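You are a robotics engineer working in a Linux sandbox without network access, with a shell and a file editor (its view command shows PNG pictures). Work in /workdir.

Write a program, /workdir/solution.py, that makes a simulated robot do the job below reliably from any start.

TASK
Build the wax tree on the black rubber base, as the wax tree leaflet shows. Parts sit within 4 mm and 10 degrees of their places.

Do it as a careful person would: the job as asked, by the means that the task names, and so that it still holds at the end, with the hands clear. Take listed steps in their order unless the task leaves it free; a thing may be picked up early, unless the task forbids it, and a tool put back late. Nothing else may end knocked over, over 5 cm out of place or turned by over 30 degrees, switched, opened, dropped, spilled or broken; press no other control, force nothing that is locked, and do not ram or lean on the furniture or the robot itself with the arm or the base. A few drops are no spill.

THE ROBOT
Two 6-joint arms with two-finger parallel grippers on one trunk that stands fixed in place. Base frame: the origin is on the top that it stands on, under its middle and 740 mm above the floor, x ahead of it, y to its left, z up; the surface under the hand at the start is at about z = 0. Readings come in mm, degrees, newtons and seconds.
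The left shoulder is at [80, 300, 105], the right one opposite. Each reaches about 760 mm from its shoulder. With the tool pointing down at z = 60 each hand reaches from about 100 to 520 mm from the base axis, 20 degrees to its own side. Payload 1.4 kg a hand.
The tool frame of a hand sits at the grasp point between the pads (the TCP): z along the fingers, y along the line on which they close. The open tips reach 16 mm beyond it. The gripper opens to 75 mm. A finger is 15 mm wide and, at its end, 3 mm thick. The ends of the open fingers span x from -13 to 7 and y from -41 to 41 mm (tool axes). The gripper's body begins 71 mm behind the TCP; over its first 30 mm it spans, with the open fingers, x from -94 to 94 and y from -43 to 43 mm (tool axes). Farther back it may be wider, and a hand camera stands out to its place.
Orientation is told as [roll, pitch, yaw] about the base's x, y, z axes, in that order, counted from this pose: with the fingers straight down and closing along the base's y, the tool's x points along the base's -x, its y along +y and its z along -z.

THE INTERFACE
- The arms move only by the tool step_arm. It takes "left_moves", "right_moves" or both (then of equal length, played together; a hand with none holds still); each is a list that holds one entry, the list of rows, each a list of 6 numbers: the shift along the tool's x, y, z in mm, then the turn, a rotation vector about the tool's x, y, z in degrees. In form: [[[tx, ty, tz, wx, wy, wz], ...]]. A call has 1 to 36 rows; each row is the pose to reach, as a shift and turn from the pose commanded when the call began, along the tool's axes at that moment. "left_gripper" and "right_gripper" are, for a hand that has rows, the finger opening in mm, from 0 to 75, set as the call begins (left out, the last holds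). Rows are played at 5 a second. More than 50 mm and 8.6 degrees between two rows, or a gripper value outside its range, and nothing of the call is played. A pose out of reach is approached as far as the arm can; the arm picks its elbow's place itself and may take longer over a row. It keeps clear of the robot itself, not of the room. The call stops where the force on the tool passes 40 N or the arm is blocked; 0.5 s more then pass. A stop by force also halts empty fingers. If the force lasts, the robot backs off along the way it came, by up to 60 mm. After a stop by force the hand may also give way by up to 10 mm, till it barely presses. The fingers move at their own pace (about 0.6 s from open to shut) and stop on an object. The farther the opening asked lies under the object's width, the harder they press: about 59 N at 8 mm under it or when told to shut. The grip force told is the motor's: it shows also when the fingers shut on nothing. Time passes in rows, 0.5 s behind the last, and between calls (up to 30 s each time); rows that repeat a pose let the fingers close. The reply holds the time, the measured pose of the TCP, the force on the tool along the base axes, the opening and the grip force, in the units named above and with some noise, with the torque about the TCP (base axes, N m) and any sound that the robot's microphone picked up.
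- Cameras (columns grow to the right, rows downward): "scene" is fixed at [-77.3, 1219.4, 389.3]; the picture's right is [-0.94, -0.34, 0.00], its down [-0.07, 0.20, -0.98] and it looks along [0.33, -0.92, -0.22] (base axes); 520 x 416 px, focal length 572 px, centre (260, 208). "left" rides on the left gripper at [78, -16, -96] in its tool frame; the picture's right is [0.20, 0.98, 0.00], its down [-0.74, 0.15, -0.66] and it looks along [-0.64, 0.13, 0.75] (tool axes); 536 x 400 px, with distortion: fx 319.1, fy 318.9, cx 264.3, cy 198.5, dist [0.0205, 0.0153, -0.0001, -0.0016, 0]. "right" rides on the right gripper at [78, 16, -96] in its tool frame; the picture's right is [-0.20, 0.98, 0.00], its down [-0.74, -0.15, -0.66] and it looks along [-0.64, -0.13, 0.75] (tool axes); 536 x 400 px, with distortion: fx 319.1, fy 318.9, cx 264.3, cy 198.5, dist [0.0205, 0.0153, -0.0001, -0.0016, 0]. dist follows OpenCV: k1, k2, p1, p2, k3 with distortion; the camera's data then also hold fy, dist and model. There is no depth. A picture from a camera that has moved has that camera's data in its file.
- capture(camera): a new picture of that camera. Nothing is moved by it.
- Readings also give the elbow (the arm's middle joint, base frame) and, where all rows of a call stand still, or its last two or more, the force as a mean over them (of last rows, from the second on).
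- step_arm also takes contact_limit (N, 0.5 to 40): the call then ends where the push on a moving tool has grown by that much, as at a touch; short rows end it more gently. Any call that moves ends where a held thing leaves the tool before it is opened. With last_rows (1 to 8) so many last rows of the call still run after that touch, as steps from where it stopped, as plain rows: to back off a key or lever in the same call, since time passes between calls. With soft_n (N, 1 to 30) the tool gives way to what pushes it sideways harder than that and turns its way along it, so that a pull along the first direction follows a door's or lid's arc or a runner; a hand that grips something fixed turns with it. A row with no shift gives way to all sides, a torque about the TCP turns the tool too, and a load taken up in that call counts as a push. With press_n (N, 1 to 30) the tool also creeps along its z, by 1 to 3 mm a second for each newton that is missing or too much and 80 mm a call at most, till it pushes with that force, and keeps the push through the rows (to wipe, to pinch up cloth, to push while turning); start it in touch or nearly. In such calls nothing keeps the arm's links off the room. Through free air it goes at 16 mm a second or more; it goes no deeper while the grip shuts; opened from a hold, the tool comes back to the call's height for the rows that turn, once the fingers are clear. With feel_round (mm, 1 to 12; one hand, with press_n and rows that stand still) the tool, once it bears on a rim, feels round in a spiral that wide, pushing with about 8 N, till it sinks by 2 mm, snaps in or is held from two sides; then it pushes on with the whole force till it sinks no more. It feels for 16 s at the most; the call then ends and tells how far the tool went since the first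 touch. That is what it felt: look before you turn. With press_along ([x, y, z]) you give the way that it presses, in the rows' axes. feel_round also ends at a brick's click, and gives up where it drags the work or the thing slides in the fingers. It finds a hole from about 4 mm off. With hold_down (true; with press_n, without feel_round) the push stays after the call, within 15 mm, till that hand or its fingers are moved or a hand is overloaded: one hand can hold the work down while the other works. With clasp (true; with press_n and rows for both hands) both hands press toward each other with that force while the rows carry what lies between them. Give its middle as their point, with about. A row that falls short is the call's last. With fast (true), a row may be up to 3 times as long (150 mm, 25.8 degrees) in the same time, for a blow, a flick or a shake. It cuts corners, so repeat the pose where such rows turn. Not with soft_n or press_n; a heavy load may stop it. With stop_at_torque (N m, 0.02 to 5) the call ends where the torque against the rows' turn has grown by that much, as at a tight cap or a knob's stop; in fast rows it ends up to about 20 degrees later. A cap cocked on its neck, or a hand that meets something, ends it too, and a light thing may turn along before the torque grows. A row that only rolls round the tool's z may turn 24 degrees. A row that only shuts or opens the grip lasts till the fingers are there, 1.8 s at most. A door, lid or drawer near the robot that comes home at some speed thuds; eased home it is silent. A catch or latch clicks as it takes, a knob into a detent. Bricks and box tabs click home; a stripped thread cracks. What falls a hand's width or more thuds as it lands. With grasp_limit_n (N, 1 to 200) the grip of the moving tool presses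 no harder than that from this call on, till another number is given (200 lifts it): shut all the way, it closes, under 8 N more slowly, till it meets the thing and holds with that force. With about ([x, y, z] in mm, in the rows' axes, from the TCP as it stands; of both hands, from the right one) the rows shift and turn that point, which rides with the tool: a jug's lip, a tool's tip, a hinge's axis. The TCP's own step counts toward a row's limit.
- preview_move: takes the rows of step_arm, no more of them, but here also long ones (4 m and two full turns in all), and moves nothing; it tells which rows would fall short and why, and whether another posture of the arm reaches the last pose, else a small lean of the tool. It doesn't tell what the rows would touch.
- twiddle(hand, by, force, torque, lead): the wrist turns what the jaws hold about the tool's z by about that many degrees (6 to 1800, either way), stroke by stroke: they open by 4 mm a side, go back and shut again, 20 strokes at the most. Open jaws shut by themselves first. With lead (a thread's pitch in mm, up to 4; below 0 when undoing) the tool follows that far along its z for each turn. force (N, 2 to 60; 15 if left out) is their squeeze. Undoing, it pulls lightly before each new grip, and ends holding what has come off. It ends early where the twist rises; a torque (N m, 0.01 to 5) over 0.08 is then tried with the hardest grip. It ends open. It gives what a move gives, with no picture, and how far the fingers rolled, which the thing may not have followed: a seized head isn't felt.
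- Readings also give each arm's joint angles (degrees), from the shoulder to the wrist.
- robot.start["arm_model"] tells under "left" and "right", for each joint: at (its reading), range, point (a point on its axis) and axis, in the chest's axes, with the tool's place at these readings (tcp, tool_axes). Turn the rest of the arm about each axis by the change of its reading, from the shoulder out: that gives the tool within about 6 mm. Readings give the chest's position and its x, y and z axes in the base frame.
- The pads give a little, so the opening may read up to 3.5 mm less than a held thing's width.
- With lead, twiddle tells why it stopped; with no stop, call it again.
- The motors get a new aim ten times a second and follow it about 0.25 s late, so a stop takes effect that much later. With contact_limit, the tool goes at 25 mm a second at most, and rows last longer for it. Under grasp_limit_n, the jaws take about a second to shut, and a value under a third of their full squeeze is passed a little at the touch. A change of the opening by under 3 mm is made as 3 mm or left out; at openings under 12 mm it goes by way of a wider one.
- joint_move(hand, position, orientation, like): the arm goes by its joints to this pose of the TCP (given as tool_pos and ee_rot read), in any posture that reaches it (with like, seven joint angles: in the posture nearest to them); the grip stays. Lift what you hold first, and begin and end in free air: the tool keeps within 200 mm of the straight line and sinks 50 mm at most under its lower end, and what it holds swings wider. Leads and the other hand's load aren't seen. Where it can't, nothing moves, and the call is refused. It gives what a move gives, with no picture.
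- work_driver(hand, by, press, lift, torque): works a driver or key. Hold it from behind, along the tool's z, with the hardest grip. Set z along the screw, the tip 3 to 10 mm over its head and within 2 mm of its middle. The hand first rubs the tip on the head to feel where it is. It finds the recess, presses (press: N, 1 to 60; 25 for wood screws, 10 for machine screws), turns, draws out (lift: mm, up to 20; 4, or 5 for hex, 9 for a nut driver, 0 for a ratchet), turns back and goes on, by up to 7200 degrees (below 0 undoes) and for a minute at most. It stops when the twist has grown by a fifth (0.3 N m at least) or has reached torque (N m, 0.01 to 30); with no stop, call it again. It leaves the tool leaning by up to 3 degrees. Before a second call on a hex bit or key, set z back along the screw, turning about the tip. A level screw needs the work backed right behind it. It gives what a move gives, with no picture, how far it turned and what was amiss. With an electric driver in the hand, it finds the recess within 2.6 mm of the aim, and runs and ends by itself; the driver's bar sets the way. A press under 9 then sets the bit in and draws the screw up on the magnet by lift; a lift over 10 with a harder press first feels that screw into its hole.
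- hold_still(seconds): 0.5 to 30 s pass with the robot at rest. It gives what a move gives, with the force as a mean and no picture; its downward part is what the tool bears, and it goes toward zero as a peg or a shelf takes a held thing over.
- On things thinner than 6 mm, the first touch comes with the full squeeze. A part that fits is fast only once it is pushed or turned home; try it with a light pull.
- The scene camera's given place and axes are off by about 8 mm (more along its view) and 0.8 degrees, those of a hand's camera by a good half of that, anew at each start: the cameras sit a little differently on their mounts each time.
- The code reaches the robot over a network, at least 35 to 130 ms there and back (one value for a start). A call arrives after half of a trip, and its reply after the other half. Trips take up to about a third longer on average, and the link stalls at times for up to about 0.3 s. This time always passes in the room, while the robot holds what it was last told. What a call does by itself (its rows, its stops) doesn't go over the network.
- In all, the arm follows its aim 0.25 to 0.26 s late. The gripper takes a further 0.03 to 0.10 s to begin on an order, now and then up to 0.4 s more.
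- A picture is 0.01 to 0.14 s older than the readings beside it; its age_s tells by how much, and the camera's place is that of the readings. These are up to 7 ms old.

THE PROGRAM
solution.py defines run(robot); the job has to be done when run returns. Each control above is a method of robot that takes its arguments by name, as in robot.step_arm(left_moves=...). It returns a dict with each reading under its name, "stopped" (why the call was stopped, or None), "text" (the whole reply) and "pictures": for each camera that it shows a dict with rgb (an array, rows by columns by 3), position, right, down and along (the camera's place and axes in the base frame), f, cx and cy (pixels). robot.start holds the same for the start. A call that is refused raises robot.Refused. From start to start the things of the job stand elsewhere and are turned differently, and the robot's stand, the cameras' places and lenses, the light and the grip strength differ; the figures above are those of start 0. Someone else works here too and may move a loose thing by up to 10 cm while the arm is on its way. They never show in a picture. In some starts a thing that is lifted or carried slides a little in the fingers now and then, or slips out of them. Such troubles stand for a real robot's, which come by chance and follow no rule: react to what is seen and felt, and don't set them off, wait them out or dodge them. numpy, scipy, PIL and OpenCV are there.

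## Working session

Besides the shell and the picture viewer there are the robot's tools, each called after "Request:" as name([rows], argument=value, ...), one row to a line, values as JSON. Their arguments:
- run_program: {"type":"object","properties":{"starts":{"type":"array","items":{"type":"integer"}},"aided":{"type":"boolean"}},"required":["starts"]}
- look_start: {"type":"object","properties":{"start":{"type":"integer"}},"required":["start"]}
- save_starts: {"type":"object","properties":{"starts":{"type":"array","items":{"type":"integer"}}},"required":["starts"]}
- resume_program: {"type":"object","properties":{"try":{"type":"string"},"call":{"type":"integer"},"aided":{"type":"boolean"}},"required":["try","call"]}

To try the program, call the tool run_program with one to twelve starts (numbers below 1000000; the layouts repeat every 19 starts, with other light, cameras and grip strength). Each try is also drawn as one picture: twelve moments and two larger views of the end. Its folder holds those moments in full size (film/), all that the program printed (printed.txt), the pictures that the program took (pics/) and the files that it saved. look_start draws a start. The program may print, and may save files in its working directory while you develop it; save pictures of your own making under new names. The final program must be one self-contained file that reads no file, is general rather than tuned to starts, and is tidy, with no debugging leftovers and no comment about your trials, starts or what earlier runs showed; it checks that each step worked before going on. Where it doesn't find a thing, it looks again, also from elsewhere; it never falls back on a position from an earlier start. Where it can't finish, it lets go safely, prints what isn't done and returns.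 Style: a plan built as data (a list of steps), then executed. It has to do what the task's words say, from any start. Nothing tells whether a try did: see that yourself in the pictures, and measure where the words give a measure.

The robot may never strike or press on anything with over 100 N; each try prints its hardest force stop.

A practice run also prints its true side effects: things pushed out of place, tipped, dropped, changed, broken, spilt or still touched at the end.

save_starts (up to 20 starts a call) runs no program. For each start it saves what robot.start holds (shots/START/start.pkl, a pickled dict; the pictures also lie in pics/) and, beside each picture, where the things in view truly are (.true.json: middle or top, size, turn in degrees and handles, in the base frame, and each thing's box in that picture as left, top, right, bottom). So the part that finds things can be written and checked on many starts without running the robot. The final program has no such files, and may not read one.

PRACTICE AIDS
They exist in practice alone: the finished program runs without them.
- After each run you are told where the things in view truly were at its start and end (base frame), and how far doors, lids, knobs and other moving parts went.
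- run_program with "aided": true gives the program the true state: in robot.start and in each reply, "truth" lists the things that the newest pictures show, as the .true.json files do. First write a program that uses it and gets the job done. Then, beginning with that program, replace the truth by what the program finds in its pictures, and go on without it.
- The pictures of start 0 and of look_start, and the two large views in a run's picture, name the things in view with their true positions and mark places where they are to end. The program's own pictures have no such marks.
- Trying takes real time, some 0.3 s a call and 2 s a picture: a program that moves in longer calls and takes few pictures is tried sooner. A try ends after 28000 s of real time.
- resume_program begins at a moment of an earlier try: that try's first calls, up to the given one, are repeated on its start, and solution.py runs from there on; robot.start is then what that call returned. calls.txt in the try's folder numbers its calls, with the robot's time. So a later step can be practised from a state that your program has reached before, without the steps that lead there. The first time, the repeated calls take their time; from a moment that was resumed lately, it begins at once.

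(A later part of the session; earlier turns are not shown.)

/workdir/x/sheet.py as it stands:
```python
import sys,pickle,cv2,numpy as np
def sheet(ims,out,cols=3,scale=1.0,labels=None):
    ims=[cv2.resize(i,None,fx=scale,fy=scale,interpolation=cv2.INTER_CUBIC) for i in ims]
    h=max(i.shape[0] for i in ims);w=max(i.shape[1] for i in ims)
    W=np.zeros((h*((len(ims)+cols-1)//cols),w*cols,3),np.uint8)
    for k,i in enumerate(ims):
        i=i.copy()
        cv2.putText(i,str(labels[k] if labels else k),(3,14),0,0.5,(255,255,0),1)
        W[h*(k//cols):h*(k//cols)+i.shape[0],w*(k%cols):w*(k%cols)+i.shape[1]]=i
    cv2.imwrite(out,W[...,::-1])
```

```bash
cd /workdir && awk '/CHECKPOINT 91/{f=1} f' runs/015_start19/printed.txt | cut -c1-210 | head -260
```

```text
CHECKPOINT 91
      nudge [ 0.    1.05 -0.28  0.    0.    0.  ] got [ 0.01  0.61 -0.2   0.09 -0.    0.  ] F [0.7 0.3 0.4]
93 t101.4 look l ba0.99/132/0 bu*0.96/46/1 cr0.96/28/0 cr0.98/44/1 ri0.95/44/1 ri1.00/44/1
      in seat [ 0.02 -0.37 16.03 -0.74 -0.37 -1.75] sd [0.21 0.37 0.3 ] base [391.17  40.14  -0.29  -0.3   -0.09   0.05]
94 t101.4 look r ba0.92/85/4 bu*0.71/17/1 dr0.63/19/2 dr0.65/20/4
      in seat [-0.04 -0.43 16.04 -0.74 -0.52 -1.73] sd [0.23 0.33 0.29] base [391.08  40.08  -0.35  -0.49  -0.07   0.06]
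      nudge [ 0.    1.06 -0.29  0.    0.    0.  ] got [ 0.03  0.02  0.01 -0.01  0.01 -0.02] F [-1.4  0.8 -0.1]
96 t103.3 look l ba0.99/130/0 bu*0.94/47/0 cr1.00/28/0 cr1.00/45/1 ri0.91/45/0 ri0.93/44/1
      in seat [ 0.03 -0.44 16.03 -1.15 -0.41 -1.73] sd [0.24 0.4  0.34] base [391.1   40.17  -0.34  -0.33  -0.07   0.06]
97 t103.3 look r ba0.89/85/3 bu*0.71/17/1 dr0.63/19/2 dr0.65/20/3
      in seat [-0.04 -0.46 16.08 -1.13 -0.57 -1.72] sd [0.24 0.35 0.32] base [391.06  40.11  -0.41  -0.53  -0.08   0.06]
      nudge [ 0.    1.06 -0.29  0.    0.    0.  ] got [-0.02  0.2  -0.3   0.3   0.   -0.01] F [-0.2  1.1  0.2]
99 t105.2 look l ba1.00/133/1 bu*0.98/43/0 cr1.00/30/1 cr0.95/42/1 ri0.96/46/1 ri0.93/45/2
      in seat [ 0.08 -0.24 15.99 -0.95 -0.5  -1.73] sd [0.19 0.4  0.36] base [391.09  40.13  -0.4   -0.33  -0.06   0.06]
100 t105.2 look r ba0.94/85/3 bu*0.59/17/0 dr0.63/19/2 dr0.65/20/3
      in seat [ 0.02 -0.35 15.95 -0.87 -0.65 -1.71] sd [0.21 0.34 0.34] base [391.04  40.14  -0.43  -0.53  -0.07   0.07]
      nudge [ 0.    1.06 -0.29  0.    0.    0.  ] got [-0.    0.05 -0.06  0.08  0.    0.  ] F [-0.7  1.   0.1]
102 t107.1 look l ba1.00/132/1 bu*1.00/44/0 cr1.00/27/0 cr0.89/44/1 ri0.98/43/1 ri1.00/44/1
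      in seat [ 0.08 -0.31 16.02 -1.23 -0.55 -1.71] sd [0.21 0.41 0.37] base [391.08  40.18  -0.42  -0.37  -0.08   0.07]
103 t107.1 look r ba0.92/85/4 bu*0.59/17/1 dr0.63/19/2 dr0.65/20/2
      in seat [ 0.01 -0.35 16.07 -1.24 -0.72 -1.71] sd [0.21 0.35 0.35] base [391.03  40.14  -0.48  -0.58  -0.07   0.08]
      nudge [ 0.    1.06 -0.3   0.    0.    0.  ] got [ 0.    0.03 -0.04  0.04  0.    0.  ] F [-0.1  1.   0.2]
105 t109.0 look l ba1.00/132/1 bu*0.98/42/0 cr1.00/27/0 cr0.98/44/1 ri0.95/44/1 ri0.98/44/1
      in seat [ 0.12 -0.18 16.03 -1.32 -0.56 -1.73] sd [0.18 0.41 0.38] base [391.08  40.18  -0.46  -0.36  -0.06   0.08]
106 t109.0 look r ba0.91/85/4 bu*0.71/17/0 dr0.63/19/1 dr0.65/20/2
      in seat [ 0.04 -0.25 16.02 -1.24 -0.72 -1.73] sd [0.18 0.35 0.35] base [391.02  40.16  -0.51  -0.57  -0.06   0.08]
      nudge [ 0.    1.06 -0.3   0.    0.    0.  ] got [ 0.05  0.26 -0.23  0.19 -0.01  0.02] F [-0.6  1.1  0. ]
108 t110.9 look l ba1.00/137/1 bu*0.95/44/0 cr1.00/31/1 cr1.00/42/1 ri0.92/50/2 ri0.98/41/0
      in seat [ 0.16  0.02 15.13 -1.1  -0.7  -1.76] sd [0.17 0.4  0.37] base [391.12  40.23  -0.5   -0.4   -0.03   0.08]
109 t110.9 look r ba0.95/85/4 bu*0.56/16/1 dr0.63/19/1 dr0.65/20/2
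      in seat [ 0.1   0.09 15.28 -1.08 -0.84 -1.74] sd [0.16 0.25 0.29] base [391.02  40.25  -0.55  -0.6   -0.02   0.09]
PUSH 6 [-0.01  1.74  1.11  0.22 -0.08 -0.02] [-0.01  0.37  0.23 -0.11 -0.02  0.  ] [ 0.5 -1.3  1.2]
111 t113.0 look l ba0.97/140/2 bu*0.90/40/0 cr0.97/32/1 cr1.00/39/0 ri0.98/45/0 ri0.83/36/1
      in seat [ 0.04  0.92 11.93 -0.66 -0.73 -1.75] sd [0.4  0.39 0.35] base [391.09  40.3   -0.51  -0.4   -0.05   0.09]
112 t113.0 look r ba0.94/85/4 dr0.63/19/2 dr0.65/20/3
      in seat [-0.02  0.86 11.91 -0.55 -0.9  -1.74] sd [0.37 0.39 0.35] base [391.    40.29  -0.56  -0.63  -0.04   0.1 ]
PUSH 12 [-0.02  3.46  2.19  0.31 -0.14 -0.03] [-0.1   1.12  0.86 -0.97  0.07  0.06] [1.2 0.  5.2]
115 t116.0 look l ba0.99/161/1 bu*0.92/36/1 cr0.96/23/7 cr0.95/41/2 ri0.84/25/2
      in seat [-0.04  0.97  1.51  0.03 -0.67 -1.85] sd [0.43 0.41 0.37] base [390.62  41.06  -0.68  -0.28  -0.01   0.1 ]
116 t116.0 look r ba0.89/82/4 dr0.63/19/2 dr0.65/20/3
      in seat [-0.04  0.95  1.51  0.07 -0.73 -1.8 ] sd [0.42 0.41 0.37] base [390.41  40.93  -0.81  -0.39   0.03   0.1 ]
PUSH 20 [-0.04  5.76  3.59  0.07 -0.28 -0.06] [ 0.02  0.27  0.4  -0.18 -0.02  0.08] [ 0.7 -0.8 17.4]
119 t119.0 look l ba0.99/163/2 bu*0.89/36/2 cr0.93/27/11 cr0.95/43/4 ri0.92/24/3
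      in seat [-0.09  1.15  0.89  0.54 -0.42 -1.85] sd [0.49 0.43 0.38] base [389.95  41.88  -0.99  -0.07   0.13   0.1 ]
120 t119.0 look r ba0.82/82/22 dr0.63/19/2 dr0.65/20/1
      in seat [-0.09  1.16  0.91  0.6  -0.54 -1.82] sd [0.5  0.43 0.38] base [390.1   41.35  -1.32  -0.25   0.11   0.09]
      grip (30,) 30.4 0.0
123 t121.9 look l ba0.99/161/2 bu0.96/70/1 cr0.92/25/7 cr1.00/27/1 ri1.00/25/1
      in seat [ 0.31  1.01  1.11 -0.69 -0.32 -4.14] sd [0.51 0.44 0.49] base [390.33  40.68  -1.2   -0.33   0.05   2.44]
124 t121.9 look r ba0.92/79/14 dr0.63/19/1 dr0.58/19/1 dr0.70/20/1
      in seat [ 0.24  1.06  1.18 -0.58 -0.48 -2.25] sd [0.5  0.43 0.49] base [390.41  41.06  -0.93  -0.51   0.01   0.52]
      glide left [-38.  27.  79.  60.  -1.   6.] err [ 0.14  0.57 -0.06 -0.28 -0.11 -0.  ] [388.  43.  87.] F [ 0.5  0.2 -0.1]
126 t124.4 look l ba1.00/117/1 bu0.98/55/1 cr1.00/34/3 cr0.95/42/0 cr0.93/14/1 ri0.98/44/1 ri0.92/51/1
      in seat [ 0.09  0.96  1.13 -0.52 -0.34  3.67] sd [0.38 0.34 0.41] base [390.36  40.93  -0.88  -0.5   -0.    -5.39]
127 t124.4 look r ba0.93/82/4 bu0.79/29/5 dr0.63/19/1 dr0.58/19/1 dr0.70/20/1
      in seat [ 0.11  0.69  0.66 -0.08 -0.44  3.65] sd [0.37 0.24 0.2 ] base [390.16  40.96  -0.83  -0.59  -0.01  -5.34]
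COSTS [np.float64(6.1)] 0.2258756160736084
TRANSFER left wheel(289.9,268.3,-0.1 y51 l0.1 e5 m0) 19 25.00000000000003
      glide left [ -1. -37. 140.  45. -21.  58.] err [-0.13 -0.34 -0.05  0.48  0.29 -0.23] [282. 273. 109.] F [ 0.1 -0.7  0.8]
129 t129.2 look l wh1.00/61/3 wh1.00/84/1 dr0.94/35/3 ba1.00/58/11 dr0.91/32/13 dr1.00/31/1 dr0.97/31/8 dr1.00/28/2
      glide left [ -1. -26. 139.  45. -22.  58.] err [-0.09  0.47  0.52 -0.04  0.35 -0.17] [284. 273.  68.] F [-0.1 -1.5 -1.7]
131 t131.1 look l wh0.95/242/1 st0.94/47/4 wh0.94/66/1 dr0.97/36/4 ba1.00/34/6 dr0.95/22/6 dr1.00/35/1 dr0.97/33/7
      glide left [ -1. -15. 137.  45. -22.  58.] err [-0.01  0.57  0.35  0.37  0.1  -0.24] [284. 273.  39.] F [-0.1  0.4 -1. ]
133 t132.9 look l wh0.91/285/1 st0.87/45/2 wh0.96/67/1 dr0.97/38/3 ba0.94/31/7 dr0.97/36/4 dr0.94/33/4
      miss [ 4.23 -0.29  2.02 -0.09 -0.72 -0.16]
      nudge [ 0.   -0.38 -0.   -0.91  0.   -0.35] got [-0.09 -0.69  0.05 -0.71  0.08 -0.33] F [-0.3  0.3  0.8]
135 t134.6 look l wh0.91/288/0 st0.93/46/2 wh0.97/67/1 dr0.97/38/2 ba0.96/26/4 dr0.97/37/1 dr0.94/34/3
      miss [ 0.57 -0.07 -0.96  0.02  0.57 -0.49]
      grip (0,) 17.5 58.9
137 t136.0 look l wh*0.93/257/0 st0.96/47/1 wh0.94/66/1 dr0.97/38/1 dr1.00/37/10 ba1.00/30/2 dr0.94/16/2
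      glide left [ -1. -35. 140.  45. -22.  58.] err [-0.1  -0.29  0.09 -0.7   0.21 -0.09] [286. 272. 100.] F [ 0.5 -0.6 -0.5]
139 t139.3 look l wh*0.95/257/1 wh0.98/98/1 dr1.00/34/3 ba1.00/51/0 dr1.00/34/9 dr1.00/33/2 bu1.00/26/3
in hand [-0.1  -0.15 -0.87  0.41  0.03 -0.51]
CHECKPOINT 139
      glide left [-37.  14.  93.  46.  -7.  16.] err [ 0.07 -0.22  0.72  0.34  0.1   0.07] [381.  51. 114.] F [-1.6  0.5 -0.9]
141 t143.3 look l wh*0.93/242/1 ba1.00/54/1 bu1.00/31/2 cr0.97/33/3 cr1.00/39/1 ri0.85/27/1 cr1.00/32/0 ri0.97/33/2 cr0.97/33/1 ri0.97/39/1 ri0.83/47/1
      in seat [ 2.32  5.35 33.81 -2.74  0.06  0.21] sd [2.1  1.   0.28] base [390.76  40.61  -0.45  -0.26  -0.12  -5.08]
      glide right [ 21.   1. 114.  36.  49. -54.] err [-0.09  0.23  0.04  0.66  0.25 -0.4 ] [357. -85. 121.] F [ 0.2 -0.5 -0.3]
143 t145.4 look r ba0.79/62/2 wh*0.72/74/4 bu0.82/34/2 dr0.57/23/1 dr0.70/20/1
      in seat [ 2.33  5.53 33.89 -2.72  0.07  0.27] sd [2.17 0.97 0.16] base [390.78  40.71  -0.44  -0.29  -0.14  -7.12]
      glide left [-37.  17.  93.  46.  -7.  16.] err [ 0.17 -0.06  1.08 -0.11  0.17  0.06] [383.  50.  93.] F [-0.5  0.   0.2]
145 t147.1 look l wh*0.83/230/2 ba1.00/70/0 bu1.00/20/1 cr0.94/35/1 cr1.00/36/1 cr1.00/36/1 ri0.83/36/4 cr0.93/28/0 ri0.95/40/1 ri0.87/45/1
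      in seat [ 2.33  4.83 12.39 -0.11 -0.2   0.24] sd [1.89 0.95 0.22] base [390.86  40.78  -0.43  -0.29  -0.13  -4.77]
146 t147.1 look r ba0.76/62/1 wh*0.90/73/1 bu0.76/29/2 dr0.57/23/1 dr0.57/21/3
      in seat [ 2.36  4.89 12.47 -0.13 -0.22  0.23] sd [1.91 0.94 0.13] base [390.82  40.78  -0.42  -0.3   -0.12  -5.89]
      miss [ 2.92 -4.58  0.56 -0.12  0.22 -0.24]
      nudge [ 0.    0.13 -0.   -1.16  0.   -1.88] got [ 0.11  0.3  -0.02 -0.84  0.   -1.69] F [ 0.7 -0.5  0.7]
148 t149.0 look l wh*0.82/229/1 ba1.00/64/1 bu0.91/22/1 cr0.95/39/1 cr1.00/35/0 cr1.00/34/2 ri1.00/36/1 cr1.00/35/0 ri0.88/43/1 ri0.91/45/1
      in seat [ 0.34  1.36 11.35 -0.48  0.54  1.72] sd [0.54 0.27 0.19] base [390.82  40.78  -0.41  -0.29  -0.12  -3.74]
149 t149.0 look r ba0.79/62/0 wh*0.89/73/1 bu0.68/28/3 dr0.57/21/2
      in seat [ 0.37  1.41 11.43 -0.46  0.55  1.73] sd [0.56 0.23 0.12] base [390.78  40.78  -0.41  -0.3   -0.12  -4.59]
      miss [ 1.   -1.05  1.58  0.71  0.1  -1.72]
      nudge [ 0.   -0.17  0.   -0.26  0.    0.  ] got [-0.05 -0.04  0.07 -0.09  0.12 -0.01] F [-0.4 -0.3  0. ]
151 t150.6 look l wh*0.83/230/1 ba1.00/65/1 bu0.91/22/1 cr0.95/39/1 cr1.00/35/1 cr1.00/37/2 ri1.00/35/1 cr1.00/37/0 ri0.86/43/1 ri0.91/47/1
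      in seat [ 0.29  1.46 11.41 -0.55  0.51  1.76] sd [0.58 0.24 0.19] base [390.79  40.77  -0.4   -0.29  -0.12  -3.97]
152 t150.6 look r ba0.81/62/0 wh*0.91/74/1 bu0.72/29/3 dr0.57/21/3
      in seat [ 0.33  1.42 11.44 -0.51  0.53  1.76] sd [0.56 0.21 0.12] base [390.76  40.76  -0.39  -0.3   -0.12  -4.62]
      miss [ 1.03 -1.02  1.57  0.72  0.15 -1.76]
      nudge [ 0.   -0.16  0.   -0.27  0.    0.  ] got [-0.01  0.   -0.   -0.1  -0.02  0.03] F [ 1.8 -2.   1. ]
154 t152.1 look l wh*0.82/230/1 ba1.00/65/0 bu0.91/23/1 cr0.97/38/1 cr1.00/34/0 cr0.97/35/1 ri0.95/39/2 cr1.00/34/0 ri0.95/39/1 ri0.89/47/0
      in seat [ 0.26  0.86 11.57 -0.63  0.56  1.76] sd [0.35 0.22 0.18] base [390.78  40.76  -0.39  -0.3   -0.12  -3.72]
155 t152.1 look r ba0.79/62/0 wh*0.90/73/2 bu0.69/29/2 dr0.57/23/1 dr0.57/21/2
      in seat [ 0.29  0.88 11.63 -0.59  0.56  1.76] sd [0.36 0.19 0.11] base [390.76  40.76  -0.38  -0.3   -0.11  -4.28]
      miss [ 0.59 -0.71  1.37  0.8   0.2  -1.76]
      nudge [ 0.   -0.15  0.   -0.16  0.    0.  ] got [ 0.02  0.05 -0.06 -0.1  -0.04 -0.  ] F [-0.1  0.5  0.7]
157 t153.6 look l wh*0.82/233/1 ba1.00/63/0 bu0.95/22/1 cr0.89/35/1 cr0.94/32/1 cr1.00/34/1 ri0.95/37/1 cr0.97/33/0 ri0.97/39/1 ri0.89/47/0
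      in seat [ 0.25  0.27 11.61 -0.69  0.58  1.75] sd [0.16 0.21 0.18] base [390.77  40.76  -0.38  -0.3   -0.11  -4.2 ]
158 t153.6 look r ba0.81/64/0 wh*0.86/73/1 bu0.75/28/1 dr0.57/23/1 dr0.62/21/2
      in seat [ 0.27  0.36 11.72 -0.68  0.57  1.76] sd [0.18 0.18 0.11] base [390.76  40.76  -0.38  -0.3   -0.12  -4.68]
      miss [ 0.15 -0.41  1.28  0.85  0.27 -1.76]
      nudge [ 0.   -0.21  0.    0.    0.   -0.14] got [ 0.06 -0.01  0.01  0.01 -0.03 -0.11] F [ 1.   0.5 -0.2]
160 t155.2 look l wh*0.83/229/1 ba1.00/66/0 bu1.00/22/1 cr0.94/35/0 cr1.00/32/0 cr0.97/34/1 ri0.94/34/1 cr0.97/32/0 ri0.97/39/1 ri0.87/47/0
      in seat [ 0.13  0.35 11.65 -0.66  0.64  1.89] sd [0.18 0.19 0.17] base [390.76  40.76  -0.37  -0.3   -0.12  -4.09]
161 t155.2 look r ba0.82/62/0 wh*0.86/72/1 bu0.75/28/1 dr0.57/23/1 dr0.57/21/2
      in seat [ 0.14  0.42 11.73 -0.65  0.62  1.89] sd [0.2  0.15 0.11] base [390.75  40.76  -0.37  -0.3   -0.12  -4.44]
      miss [ 0.27 -0.33  1.27  0.88  0.22 -1.89]
      nudge [ 0.   -0.21  0.    0.    0.    0.  ] got [-0.07  0.01 -0.03  0.05  0.08 -0.02] F [-0.2  0.5 -0.4]
163 t156.8 look l wh*0.83/230/1 ba1.00/65/0 bu1.00/23/1 cr0.91/34/1 cr1.00/32/0 cr0.97/34/1 ri0.97/37/1 cr0.97/32/0 ri0.98/41/1 ri0.86/43/0
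      in seat [ 0.1   0.46 11.8  -0.65  0.56  1.9 ] sd [0.21 0.19 0.17] base [390.76  40.76  -0.37  -0.3   -0.12  -4.64]
164 t156.8 look r ba0.79/61/0 wh*0.88/72/1 bu0.69/29/3 dr0.57/23/1 dr0.57/21/2
      in seat [ 0.1   0.42 11.77 -0.63  0.58  1.89] sd [0.2  0.14 0.11] base [390.75  40.76  -0.36  -0.3   -0.12  -4.98]
      miss [ 0.3  -0.31  1.23  0.83  0.22 -1.89]
      nudge [ 0.   -0.21  0.    0.    0.    0.  ] got [ 0.02 -0.    0.01  0.01 -0.06  0.01] F [-0.7  0.5 -0.6]
166 t158.3 look l wh*0.83/230/1 ba1.00/67/0 bu1.00/23/1 cr0.91/35/1 cr1.00/31/0 cr1.00/34/1 ri1.00/37/1 cr0.97/32/0 ri0.97/39/2 ri0.85/47/0
      in seat [ 0.14  0.39 11.68 -0.63  0.59  1.89] sd [0.19 0.18 0.17] base [390.75  40.77  -0.36  -0.3   -0.12  -4.53]
167 t158.3 look r ba0.82/62/0 wh*0.89/72/1 bu0.69/29/2 dr0.57/21/2
      in seat [ 0.15  0.43 11.75 -0.59  0.59  1.89] sd [0.2  0.14 0.1 ] base [390.74  40.76  -0.35  -0.3   -0.12  -4.8 ]
      miss [ 0.28 -0.35  1.25  0.82  0.19 -1.89]
      nudge [ 0.   -0.22  0.    0.    0.    0.  ] got [ 0.01  0.   -0.   -0.    0.    0.01] F [ 0.1 -1.1 -0.4]
169 t159.9 look l wh*0.84/228/1 ba1.00/66/0 bu1.00/23/1 cr0.91/35/1 cr1.00/32/1 cr1.00/34/1 ri0.95/38/0 cr1.00/32/0 ri0.95/41/1 ri0.84/45/0
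      in seat [ 0.13  0.4  11.74 -0.6   0.56  1.89] sd [0.19 0.18 0.17] base [390.75  40.77  -0.35  -0.3   -0.12  -4.65]
170 t159.9 look r ba0.81/62/0 wh*0.88/72/1 bu0.69/29/2 dr0.57/23/1 dr0.57/21/2
      in seat [ 0.15  0.42 11.78 -0.57  0.56  1.89] sd [0.2  0.14 0.1 ] base [390.74  40.77  -0.35  -0.3   -0.12  -4.81]
      miss [ 0.27 -0.34  1.22  0.79  0.18 -1.89]
      nudge [ 0.   -0.21  0.    0.    0.    0.  ] got [ 0.04  0.   -0.   -0.   -0.02  0.01] F [ 0.   0.  -0.1]
172 t161.4 look l wh*0.83/228/1 ba1.00/66/0 bu1.00/23/1 cr0.91/35/1 cr1.00/32/0 cr0.97/34/0 ri1.00/37/0 cr0.97/32/0 ri0.98/41/1 ri0.85/46/0
      in seat [ 0.15  0.36 11.71 -0.58  0.56  1.88] sd [0.18 0.18 0.16] base [390.74  40.78  -0.35  -0.3   -0.12  -4.7 ]
173 t161.4 look r ba0.81/62/0 wh*0.88/72/1 bu0.72/29/1 dr0.57/23/1 dr0.57/21/2
      in seat [ 0.16  0.4  11.77 -0.57  0.56  1.89] sd [0.19 0.14 0.1 ] base [390.73  40.77  -0.34  -0.3   -0.12  -4.99]
      miss [ 0.25 -0.34  1.23  0.78  0.18 -1.89]
      nudge [ 0.   -0.21  0.    0.    0.    0.  ] got [-0.02 -0.47  0.02 -0.02 -0.02  0.  ] F [ 0.3 -0.1 -0.3]
175 t163.0 look l wh*0.85/234/1 ba1.00/56/0 bu1.00/21/2 cr0.97/35/2 cr0.97/36/1 cr0.94/33/1 ri0.95/39/1 cr0.97/37/1 ri1.00/43/1 ri0.89/46/1
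      in seat [ 0.09 -0.07 14.89 -1.04  0.58  1.89] sd [0.13 0.18 0.17] base [390.72  40.78  -0.34  -0.3   -0.12  -4.93]
176 t163.0 look r ba0.79/63/0 wh*0.93/69/1 bu0.80/30/1 dr0.57/21/2
      in seat [ 0.1  -0.08 14.9  -1.02  0.59  1.89] sd [0.12 0.13 0.1 ] base [390.71  40.77  -0.34  -0.3   -0.12  -5.16]
      miss [-0.11 -0.05 -1.9   1.04  0.55 -1.89]
      nudge [0.   0.25 0.   0.   0.   0.  ] got [-0.02  0.51 -0.   -0.03  0.03 -0.02] F [-0.1 -0.6 -0.2]
178 t164.5 look l wh*0.82/228/1 ba1.00/65/0 bu1.00/23/1 cr0.94/34/1 cr1.00/31/0 cr0.97/34/1 ri0.97/37/1 cr1.00/32/0 ri0.98/41/0 ri0.85/47/0
      in seat [ 0.12  0.38 11.6  -0.55  0.52  1.9 ] sd [0.18 0.17 0.16] base [390.72  40.78  -0.33  -0.3   -0.12  -5.05]
179 t164.5 look r ba0.81/63/0 wh*0.88/72/1 bu0.69/29/1 dr0.57/23/1
      in seat [ 0.14  0.41 11.66 -0.52  0.51  1.9 ] sd [0.19 0.13 0.1 ] base [390.71  40.77  -0.33  -0.3   -0.13  -5.18]
      miss [ 0.26 -0.32  1.34  0.71  0.16 -1.9 ]
      nudge [ 0.   -0.22  0.    0.    0.    0.  ] got [ 0.05 -0.04 -0.01  0.05 -0.02  0.01] F [ 0.1  0.8 -0.4]
181 t166.1 look l wh*0.83/228/1 ba1.00/67/0 bu1.00/23/1 cr0.94/36/1 cr1.00/32/1 cr0.97/34/0 ri0.92/38/1 cr1.00/32/0 ri0.93/41/1 ri0.86/43/0
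      in seat [ 0.14  0.41 11.62 -0.52  0.52  1.9 ] sd [0.19 0.17 0.16] base [390.7   40.78  -0.33  -0.3   -0.12  -4.93]
182 t166.1 look r ba0.79/63/0 wh*0.88/72/1 bu0.72/29/1 dr0.57/23/1 dr0.57/21/2
      in seat [ 0.16  0.43 11.67 -0.51  0.52  1.91] sd [0.2  0.13 0.1 ] base [390.69  40.78  -0.33  -0.3   -0.12  -5.2 ]
      miss [ 0.27 -0.35  1.33  0.72  0.15 -1.91]
      nudge [ 0.   -0.22  0.    0.    0.    0.  ] got [-0.04 -0.45  0.02 -0.03  0.01  0.  ] F [ 0.3 -0.2 -0.5]
184 t167.7 look l wh*0.85/233/1 ba1.00/58/0 bu0.95/22/1 cr0.94/35/1 cr0.97/35/0 cr0.97/34/1 ri0.97/37/1 cr0.97/37/0 ri0.95/43/1 ri0.89/46/1
      in seat [ 0.08  0.   14.76 -0.97  0.53  1.91] sd [0.12 0.18 0.16] base [390.68  40.78  -0.32  -0.3   -0.12  -5.06]
185 t167.7 look r ba0.77/60/0 wh*0.91/69/1 bu0.77/31/2 dr0.57/21/2
      in seat [ 0.09 -0.01 14.77 -0.98  0.54  1.91] sd [0.12 0.13 0.1 ] base [390.67  40.77  -0.32  -0.3   -0.12  -5.24]
      miss [-0.05 -0.08 -1.77  0.98  0.53 -1.91]
      nudge [0.   0.22 0.   0.   0.   0.  ] got [-0.04  0.2  -0.01 -0.    0.01 -0.01] F [ 0.3 -0.3  0.7]
187 t169.2 look l wh*0.84/231/2 ba1.00/58/0 bu1.00/20/1 cr1.00/37/1 cr1.00/34/0 cr1.00/37/1 ri0.91/34/2 cr1.00/38/0 ri0.95/40/1 ri0.85/47/0
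      in seat [ 0.08  0.19 13.46 -0.78  0.5   1.92] sd [0.13 0.17 0.16] base [390.67  40.77  -0.32  -0.3   -0.12  -5.17]
188 t169.2 look r ba0.79/62/0 wh*0.85/73/1 bu0.80/30/2 dr0.57/23/0 dr0.57/21/2
      in seat [ 0.1   0.19 13.48 -0.78  0.51  1.91] sd [0.13 0.12 0.1 ] base [390.67  40.78  -0.32  -0.3   -0.12  -5.35]
      miss [ 0.1  -0.18 -0.48  0.85  0.38 -1.91]
CHECKPOINT 188
      nudge [ 0.    1.03 -0.2   0.    0.    0.  ] got [-0.01  0.87 -0.59  0.03 -0.   -0.02] F [0. 0. 2.]
190 t171.2 look l wh*0.83/230/0 ba1.00/61/0 bu0.91/22/0 cr0.94/35/0 cr0.97/31/1 cr0.97/34/0 ri0.94/35/1 cr1.00/34/0 ri0.95/41/1 ri0.82/49/1
      in seat [-0.14 -1.99 10.85 -0.59  0.31  1.93] sd [0.79 0.33 0.25] base [390.71  40.79  -0.31  -0.32  -0.06  -5.27]
191 t171.2 look r ba0.84/62/1 wh*0.89/73/1 bu0.68/28/1 dr0.57/23/0
      in seat [-0.12 -2.01 10.91 -0.46  0.27  1.93] sd [0.79 0.21 0.12] base [390.72  40.73  -0.34  -0.36  -0.11  -5.37]
      nudge [ 0.    1.03 -0.2   0.    0.    0.  ] got [ 0.04  0.2  -0.25  0.02 -0.    0.01] F [-0.9 -0.1  2.7]
193 t173.3 look l wh*0.87/230/0 ba1.00/61/0 bu1.00/20/1 cr0.97/32/1 cr1.00/32/1 cr0.97/40/1 ri0.94/36/2 cr1.00/33/1 ri1.00/39/1 ri0.81/48/0
      in seat [-0.25 -2.94 10.94 -0.6   0.23  1.97] sd [1.15 0.36 0.25] base [390.68  40.82  -0.32  -0.35  -0.02  -5.38]
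194 t173.3 look r ba0.82/62/1 wh*0.92/75/1 bu0.79/28/2 dr0.57/23/0 dr0.57/21/2
      in seat [-0.21 -3.06 10.92 -0.42  0.22  1.93] sd [1.19 0.23 0.12] base [390.67  40.74  -0.36  -0.38  -0.12  -5.48]
      nudge [ 0.    1.03 -0.2   0.    0.    0.  ] got [-0.07  0.4  -0.52  0.01  0.08  0.  ] F [-2.2  1.3  2. ]
196 t175.4 look l wh*0.88/234/0 ba1.00/57/0 bu0.95/21/1 cr0.95/37/1 cr1.00/34/1 cr0.97/37/1 ri0.94/36/2 cr0.95/37/1 ri0.98/42/1 ri0.91/45/0
      in seat [-0.56 -5.08 11.03 -0.66  0.14  1.95] sd [1.97 0.43 0.25] base [390.86  40.64  -0.32  -0.35  -0.03  -5.62]
197 t175.4 look r ba0.84/62/1 wh*0.92/74/1 bu0.77/26/1 dr0.61/23/0 dr0.57/21/2
      in seat [-0.55 -5.14 11.03 -0.48  0.1   1.92] sd [1.99 0.33 0.12] base [390.74  40.66  -0.31  -0.39  -0.08  -5.67]
      nudge [ 0.    1.02 -0.2   0.    0.    0.  ] got [-0.04  0.57 -0.74  0.03  0.01 -0.02] F [ 0.  -0.5  1.9]
199 t177.3 look l wh*0.87/237/0 ba0.98/60/0 bu1.00/22/1 cr0.97/30/1 cr1.00/38/0 cr1.00/36/0 ri0.93/40/1 cr0.91/35/1 ri0.93/43/1 ri0.91/44/0
      in seat [-0.82 -8.27 11.   -0.76  0.19  1.99] sd [3.19 0.53 0.26] base [390.75  40.57  -0.28  -0.29   0.    -5.7 ]
200 t177.3 look r ba0.86/63/1 wh*0.89/76/1 bu0.65/23/2 dr0.62/21/2
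      in seat [-0.82 -8.35 11.   -0.48  0.13  1.95] sd [3.22 0.47 0.12] base [390.7   40.59  -0.28  -0.36  -0.07  -5.81]
      nudge [ 0.    1.01 -0.2   0.    0.    0.  ] got [ 0.05  0.08 -0.11 -0.02 -0.09  0.01] F [-2.1  0.2  1.5]
202 t179.1 look l wh*0.86/237/0 ba1.00/60/0 bu1.00/23/2 cr0.93/30/0 cr1.00/36/1 cr1.00/34/0 ri0.93/40/1 cr0.86/37/1 ri0.91/44/0 ri0.93/44/1
      in seat [-0.77 -8.81 10.91 -0.7   0.24  1.95] sd [3.4  0.53 0.26] base [390.68  40.75  -0.28  -0.27   0.01  -6.29]
203 t179.1 look r ba0.77/62/0 wh*0.87/75/1 bu0.83/23/2 dr0.57/23/0 dr0.57/21/2
      in seat [-0.77 -8.85 10.94 -0.54  0.2   1.91] sd [3.42 0.45 0.12] base [390.67  40.73  -0.29  -0.32  -0.06  -6.49]
      nudge [ 0.    1.01 -0.2   0.    0.    0.  ] got [ 0.02  0.3  -0.43  0.06 -0.01  0.01] F [-0.3 -0.2  1.6]
205 t181.1 look l wh*0.87/237/0 bu1.00/25/1 cr0.96/24/0 cr1.00/38/0 cr0.95/38/1 ri1.00/32/0 cr0.95/39/1 ri0.96/46/0 ri0.84/44/0
      in seat [ -1.02 -10.5   11.04  -0.79   0.2    1.93] sd [4.05 0.63 0.3 ] base [390.84  40.7   -0.26  -0.32  -0.01  -6.48]
206 t181.1 look r ba0.87/63/1 wh*0.93/75/1 bu0.72/25/1 dr0.57/23/0 dr0.62/21/2
      in seat [ -1.03 -10.52  11.05  -0.62   0.12   1.85] sd [4.06 0.56 0.14] base [390.77  40.65  -0.28  -0.45  -0.03  -6.41]
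PUSH 6 [-0.01  1.77  1.4   2.57  0.27  0.01] [-0.08  0.06  0.04  0.17  0.1   0.02] [-0.5  0.8  8.4]
208 t183.3 look l wh*0.85/236/0 ba1.00/53/0 bu1.00/27/2 cr0.96/25/0 cr1.00/37/0 cr0.97/39/1 ri0.97/33/1 cr0.97/37/1 ri0.98/44/1 ri0.89/47/1
      in seat [-0.88 -9.58 10.86 -0.18  0.04  1.92] sd [3.7  0.56 0.26] base [390.76  40.74  -0.25  -0.28  -0.02  -6.85]
209 t183.3 look r ba0.79/63/1 wh*0.96/73/4 bu0.65/23/3 dr0.57/21/1
      in seat [-0.86 -9.55 10.89  0.17 -0.01  1.82] sd [3.69 0.49 0.13] base [390.65  40.68  -0.3   -0.35  -0.11  -7.03]
PUSH 12 [-0.02  3.54  2.79  5.09  0.54  0.02] [-0.02  0.12  0.09  0.25  0.18  0.11] [ 0.5  0.7 11.3]
212 t186.5 look l wh*0.86/232/1 ba1.00/58/1 bu0.96/26/3 cr0.96/26/2 cr0.97/36/1 cr1.00/39/0 ri0.94/34/3 cr0.89/38/1 ri0.98/47/1 ri0.90/48/1
      in seat [-0.73 -8.39 10.64  0.62 -0.23  1.88] sd [3.24 0.5  0.26] base [390.9   40.73  -0.26  -0.18   0.1   -7.08]
213 t186.5 look r ba0.79/62/2 wh*0.95/75/2 bu0.71/21/2 dr0.57/23/0 dr0.57/21/2
      in seat [-0.75 -8.43 10.62  0.89 -0.32  1.82] sd [3.25 0.43 0.13] base [390.74  40.72  -0.28  -0.28   0.08  -7.33]
PUSH 20 [-0.03  5.9   4.64  8.44  0.93  0.05] [-0.04  0.25  0.4   0.67  0.27  0.1 ] [ 0.2 -1.  19.6]
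216 t189.8 look l wh*0.87/237/1 ba1.00/57/5 bu1.00/24/4 cr0.91/33/4 cr1.00/37/1 cr0.97/36/0 ri0.95/37/2 cr0.85/39/1 ri0.96/49/1 ri0.91/46/0
      in seat [-0.85 -7.41 10.79  1.36 -0.43  1.85] sd [2.86 0.54 0.26] base [390.97  40.87  -0.21  -0.08   0.24  -7.56]
217 t189.8 look r ba0.79/63/2 wh*0.93/75/3 bu0.74/23/1 dr0.57/21/2
      in seat [-0.9  -7.66 10.54  1.53 -0.53  1.77] sd [2.95 0.48 0.12] base [390.73  40.86  -0.23  -0.18   0.26  -7.79]
      grip (30,) 29.6 0.0
220 t192.8 look l whMISS ba0.81/59/1 bu0.96/25/2 cr0.96/28/0 cr1.00/38/0 cr0.97/38/1 ri0.97/32/1 cr0.82/17/1 ri0.96/45/0 ri0.93/46/1
      in seat [-1.2  -7.91 10.17  1.49 -0.44  1.75] sd [3.04 0.98 1.02] base [390.74  40.61  -0.21  -0.09   0.27  -7.98]
221 t192.8 look r ba0.73/62/2 bu0.86/21/2 dr0.57/23/1 dr0.57/21/2 whMISS
      in seat [-1.2  -7.88 10.15  1.53 -0.43  1.74] sd [3.04 0.98 1.02] base [390.68  40.65  -0.19  -0.19   0.18  -8.2 ]
      glide left [-37.  12.  91.  45.  -7.  14.] err [ 0.15  0.31  0.22 -0.31 -0.2  -0.01] [393.  40. 137.] F [-0.4  1.6 -0.7]
223 t195.5 look l cr0.97/32/1 cr1.00/35/1 ri1.00/14/2 cr1.00/30/0 ri0.95/40/1 cr0.97/30/1 ri0.97/40/1 ri0.87/45/1 whMISS
      in seat [-1.2  -7.88 10.16  1.53 -0.43  1.74] sd [3.04 0.98 1.02] base [390.69  40.65  -0.19  -0.19   0.18  -8.23]
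224 t195.5 look r ba0.71/65/3 bu0.80/25/3 dr0.57/23/0 dr0.62/21/2 whMISS
      in seat [-1.18 -7.85 10.16  1.55 -0.42  1.76] sd [3.04 0.97 1.02] base [390.64  40.67  -0.18  -0.22   0.12  -8.12]
COSTS [np.float64(9.3), np.float64(12.5), np.float64(9.3), np.float64(10.5), np.float64(10.9)] 0.11067080497741699
TRANSFER right ring(297.4,-174.3,5.0 y84 l0.3 e2 m0) 6 25.0
      glide left [  0. -28. 110.  84.   0.   0.] err [-0.29 -0.15 -0.03 -0.14 -0.09  0.01] [213. 298. 192.] F [-0.5 -0.2 -1. ]
      glide right [ 22. -24. 131.  44.  22. -59.] err [-0.02 -0.25 -0.09 -0.12  0.24  0.38] [ 295. -178.  106.] F [-0.1  1.3  0.3]
227 t202.9 look r ri0.96/57/6 ri0.97/74/4 ri0.97/76/3 cr0.72/43/2 ba0.89/57/5 cr0.86/44/3 ri0.96/77/11 cr0.95/42/4 cr0.91/44/3 cr0.95/42/3 bu0.87/15/2
      glide right [ 22. -15. 131.  44.  22. -58.] err [-0.04  0.37  0.43 -0.02  0.07 -0.03] [ 293. -179.   68.] F [0.5 0.  0.3]
229 t204.9 look r ri0.80/66/4 ri0.89/80/3 ri0.94/84/3 cr0.65/40/2 cr0.91/43/2 ba0.85/48/1 ri1.00/27/5 cr0.87/46/3 cr0.80/41/6 cr1.00/18/2
      glide right [ 22.  -6. 129.  44.  22. -58.] err [-0.05  0.17  0.45 -0.11 -0.01 -0.01] [ 295. -178.   40.] F [-0.3 -0.8 -0.9]
231 t206.8 look r riMISS ri0.57/92/4 ri0.84/100/4 ba0.86/35/3 cr0.74/53/5 cr0.81/31/5
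TROUBLE the ring is not where it was
```

```bash
cd /workdir && ls runs/015_start19 | tr '\n' ' ' | tail -c 600; cat > dev/sh.py <<'E'
import sys,glob,cv2
sys.path.insert(0,'/workdir/x')
from sheet import sheet
# usage: sh.py run cols scale n1 n2 ...
run=glob.glob(f'/workdir/runs/{int(sys.argv[1]):03d}_*')[0]
fs=[glob.glob(f'{run}/o_{int(n):04d}_*')[0] for n in sys.argv[4:]]
sheet([cv2.imread(f)[...,::-1] for f in fs],'/workdir/v/a.png',int(sys.argv[2]),float(sys.argv[3]),sys.argv[4:])
E
python3 dev/sh.py 15 2 0.9 229 231 187 188
```

```text
166_l_.jpg o_0167_r_.jpg o_0169_l_.jpg o_0170_r_.jpg o_0172_l_.jpg o_0173_r_.jpg o_0175_l_.jpg o_0176_r_.jpg o_0178_l_.jpg o_0179_r_.jpg o_0181_l_.jpg o_0182_r_.jpg o_0184_l_.jpg o_0185_r_.jpg o_0187_l_.jpg o_0188_r_.jpg o_0190_l_.jpg o_0191_r_.jpg o_0193_l_.jpg o_0194_r_.jpg o_0196_l_.jpg o_0197_r_.jpg o_0199_l_.jpg o_0200_r_.jpg o_0202_l_.jpg o_0203_r_.jpg o_0205_l_.jpg o_0206_r_.jpg o_0208_l_.jpg o_0209_r_.jpg o_0212_l_.jpg o_0213_r_.jpg o_0216_l_.jpg o_0217_r_.jpg o_0220_l_.jpg o_0221_r_.jpg o_0223_l_.jpg o_0224_r_.jpg o_0227_r_.jpg o_0229_r_.jpg o_0231_r_.jpg pics printed.txt solution.py 
```

View /workdir/v/a.png

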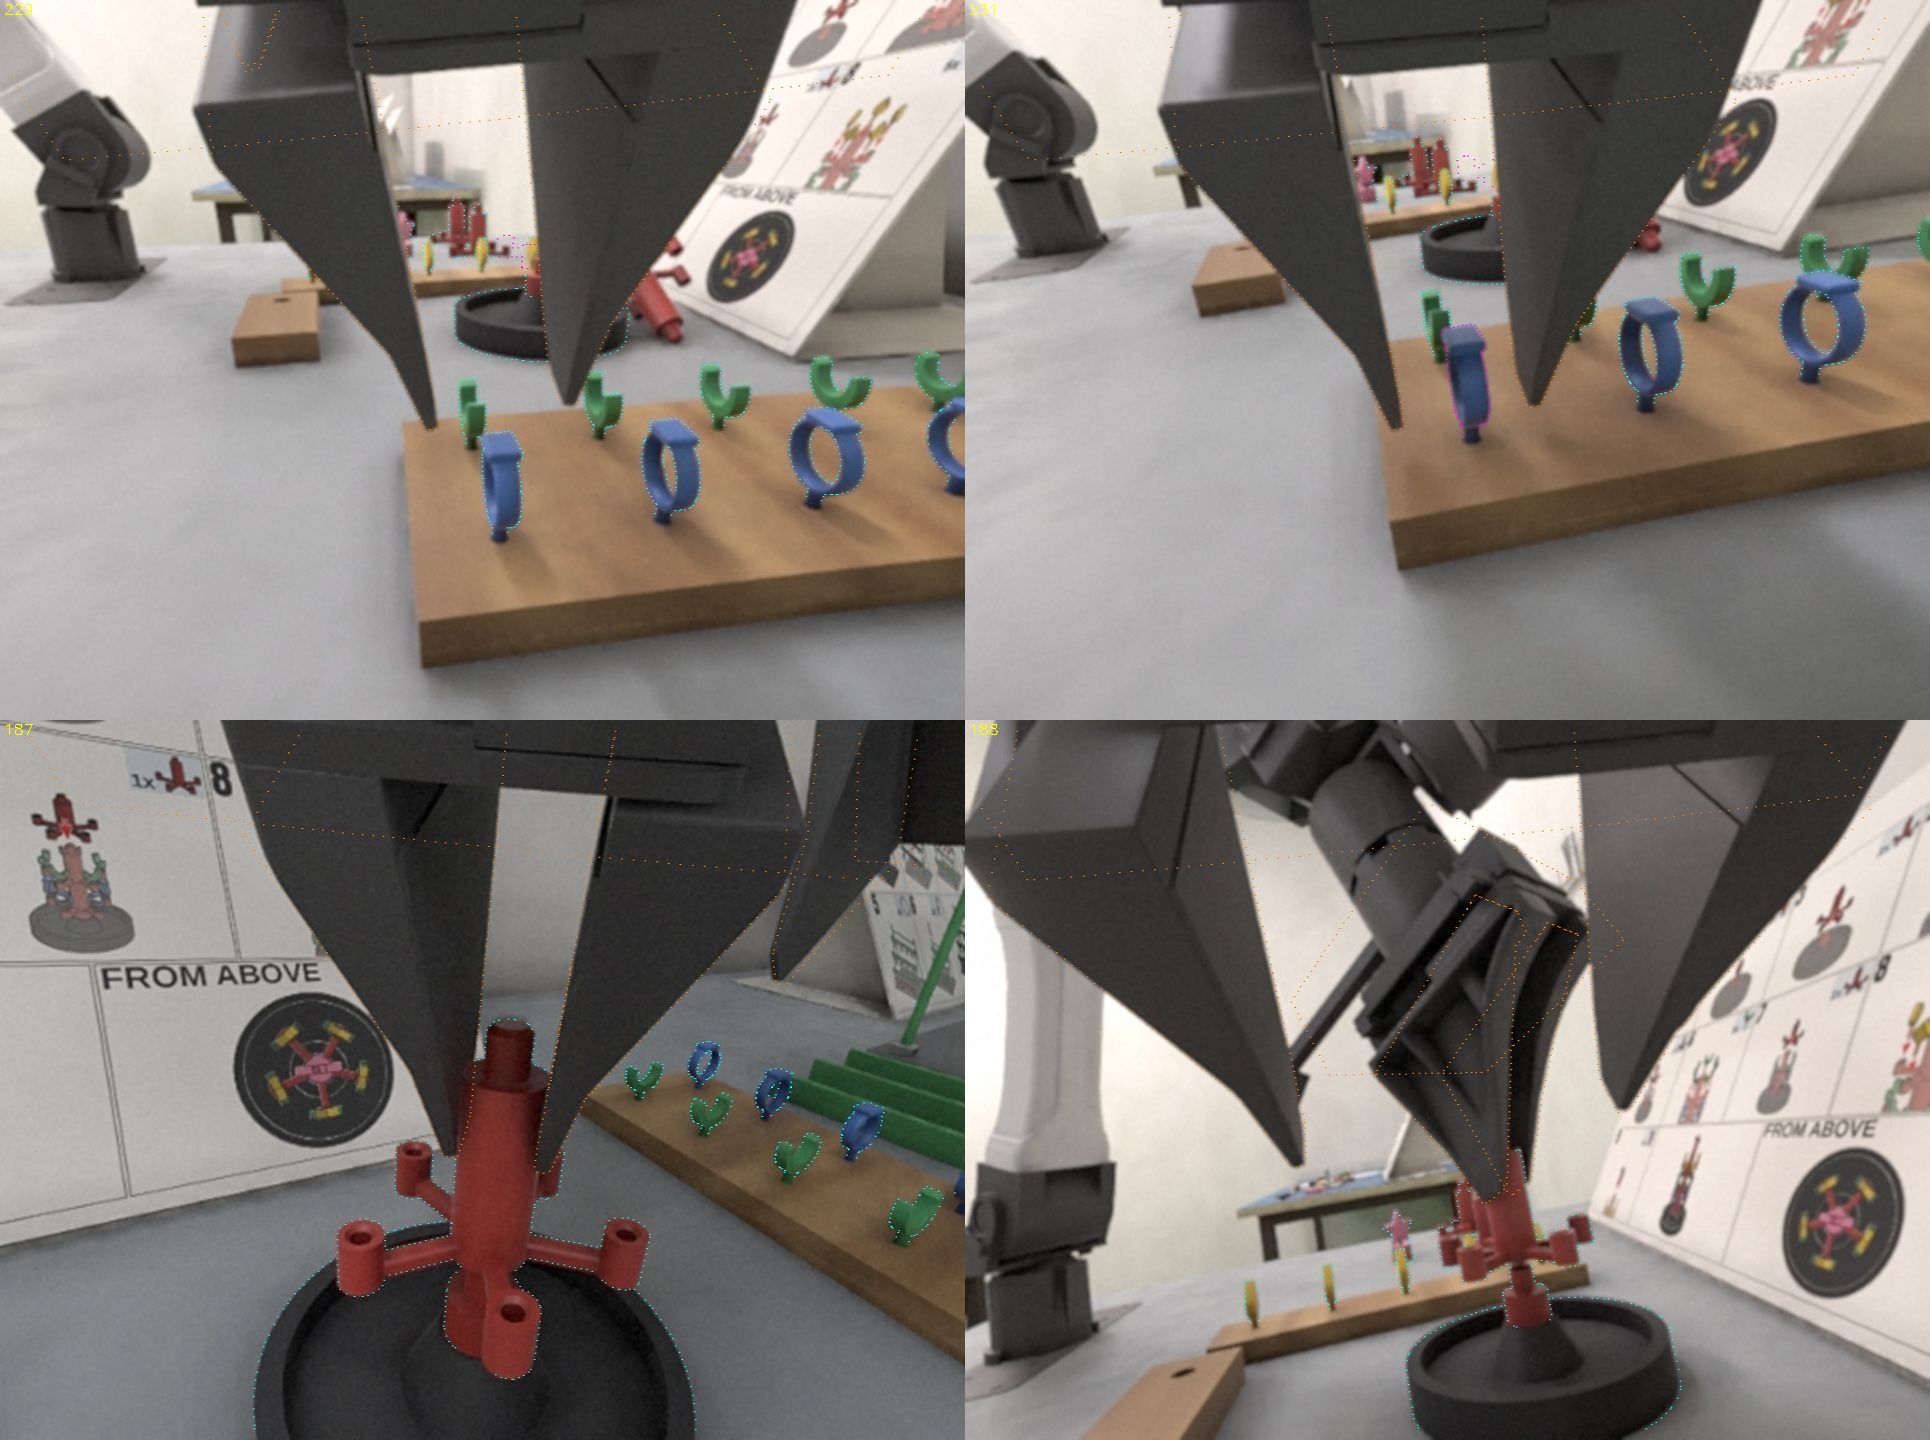

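```bash
cd /workdir && ls runs/015_start19/pics | tail -4; tail -5 runs/015_start19/calls.txt | cut -c1-300; df -h /workdir | tail -1; cat runs/015_start19/pics/$(ls runs/015_start19/pics | grep 'right.json' | tail -1) | head -c 900; cat dev/t1.py
```

```text
258_right.json
258_right.png
260_right.json
260_right.png
227 203.0 s capture
228 204.9 s step_arm
229 205.0 s capture
230 206.8 s step_arm
231 206.8 s capture
/dev/vda        252G  2.1G   80G   3% /
{"position": [260.7, -286.5, 95.5], "right": [-0.9498, 0.2983, 0.0942], "down": [0.2057, 0.3688, 0.9065], "along": [0.2356, 0.8804, -0.4116], "f": 319.1, "cx": 264.3, "cy": 198.5, "fy": 318.9, "dist": [0.0205, 0.0153, -0.0001, -0.0016, 0], "model": "radial", "age_s": 0.108}from util import *
run=int(sys.argv[1])
L=pickle.load(open(f'../runs/005_start{run}/log.pkl','rb'))
class R: pass
r=R();r.start=pickle.load(open('../shots/0/start.pkl','rb'))
W=World(r);ims=[];done=set();lab=[]
ol=World.learn
def learn(s,rates,fit,floor):
    o=ol(s,rates,fit,floor);odd.append(f'{fit.share:.2f}/{o[1]:.0f}');return o
World.learn=learn
for i,l in enumerate(L):
    odd=[]
    arm=W.arms[l['h']=='right'];arm.aim=inverse(inv(arm.stand)@l['cmd']);arm.read(l['read'])
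    r.capture=lambda camera:{'pictures':{camera:l['pic']}}
    if arm not in done:
        c=arm.camera.pose
        if W.find_fingers(arm): done.add(arm)
        print('fingers',six_of(inv(c)@arm.camera.pose),odd)
    t=time.time();before=list(W.things);seen=W.look(arm,True)
    print(i,f'{time.time()-t:.2f}s',len(seen),' '.join(odd),'NEW',[desc(t) for t in W.things if t not in before],'LOST',[desc(t) for t in before if t not in W.things],'MISS',[t.name for t in W.things if t.misses])
    if str(i) in sys.argv[2:]: ims.append(overlay(W,arm,Picture(l['pic'])));lab.append(i)
for t in W.things: print(desc(t))
for a in W.arms: print(a.tool.errors,six_of(a.foot.pose),six_of(a.camera.pose))
if ims: sheet(ims,'../v/a.png',2,.9,lab)
```

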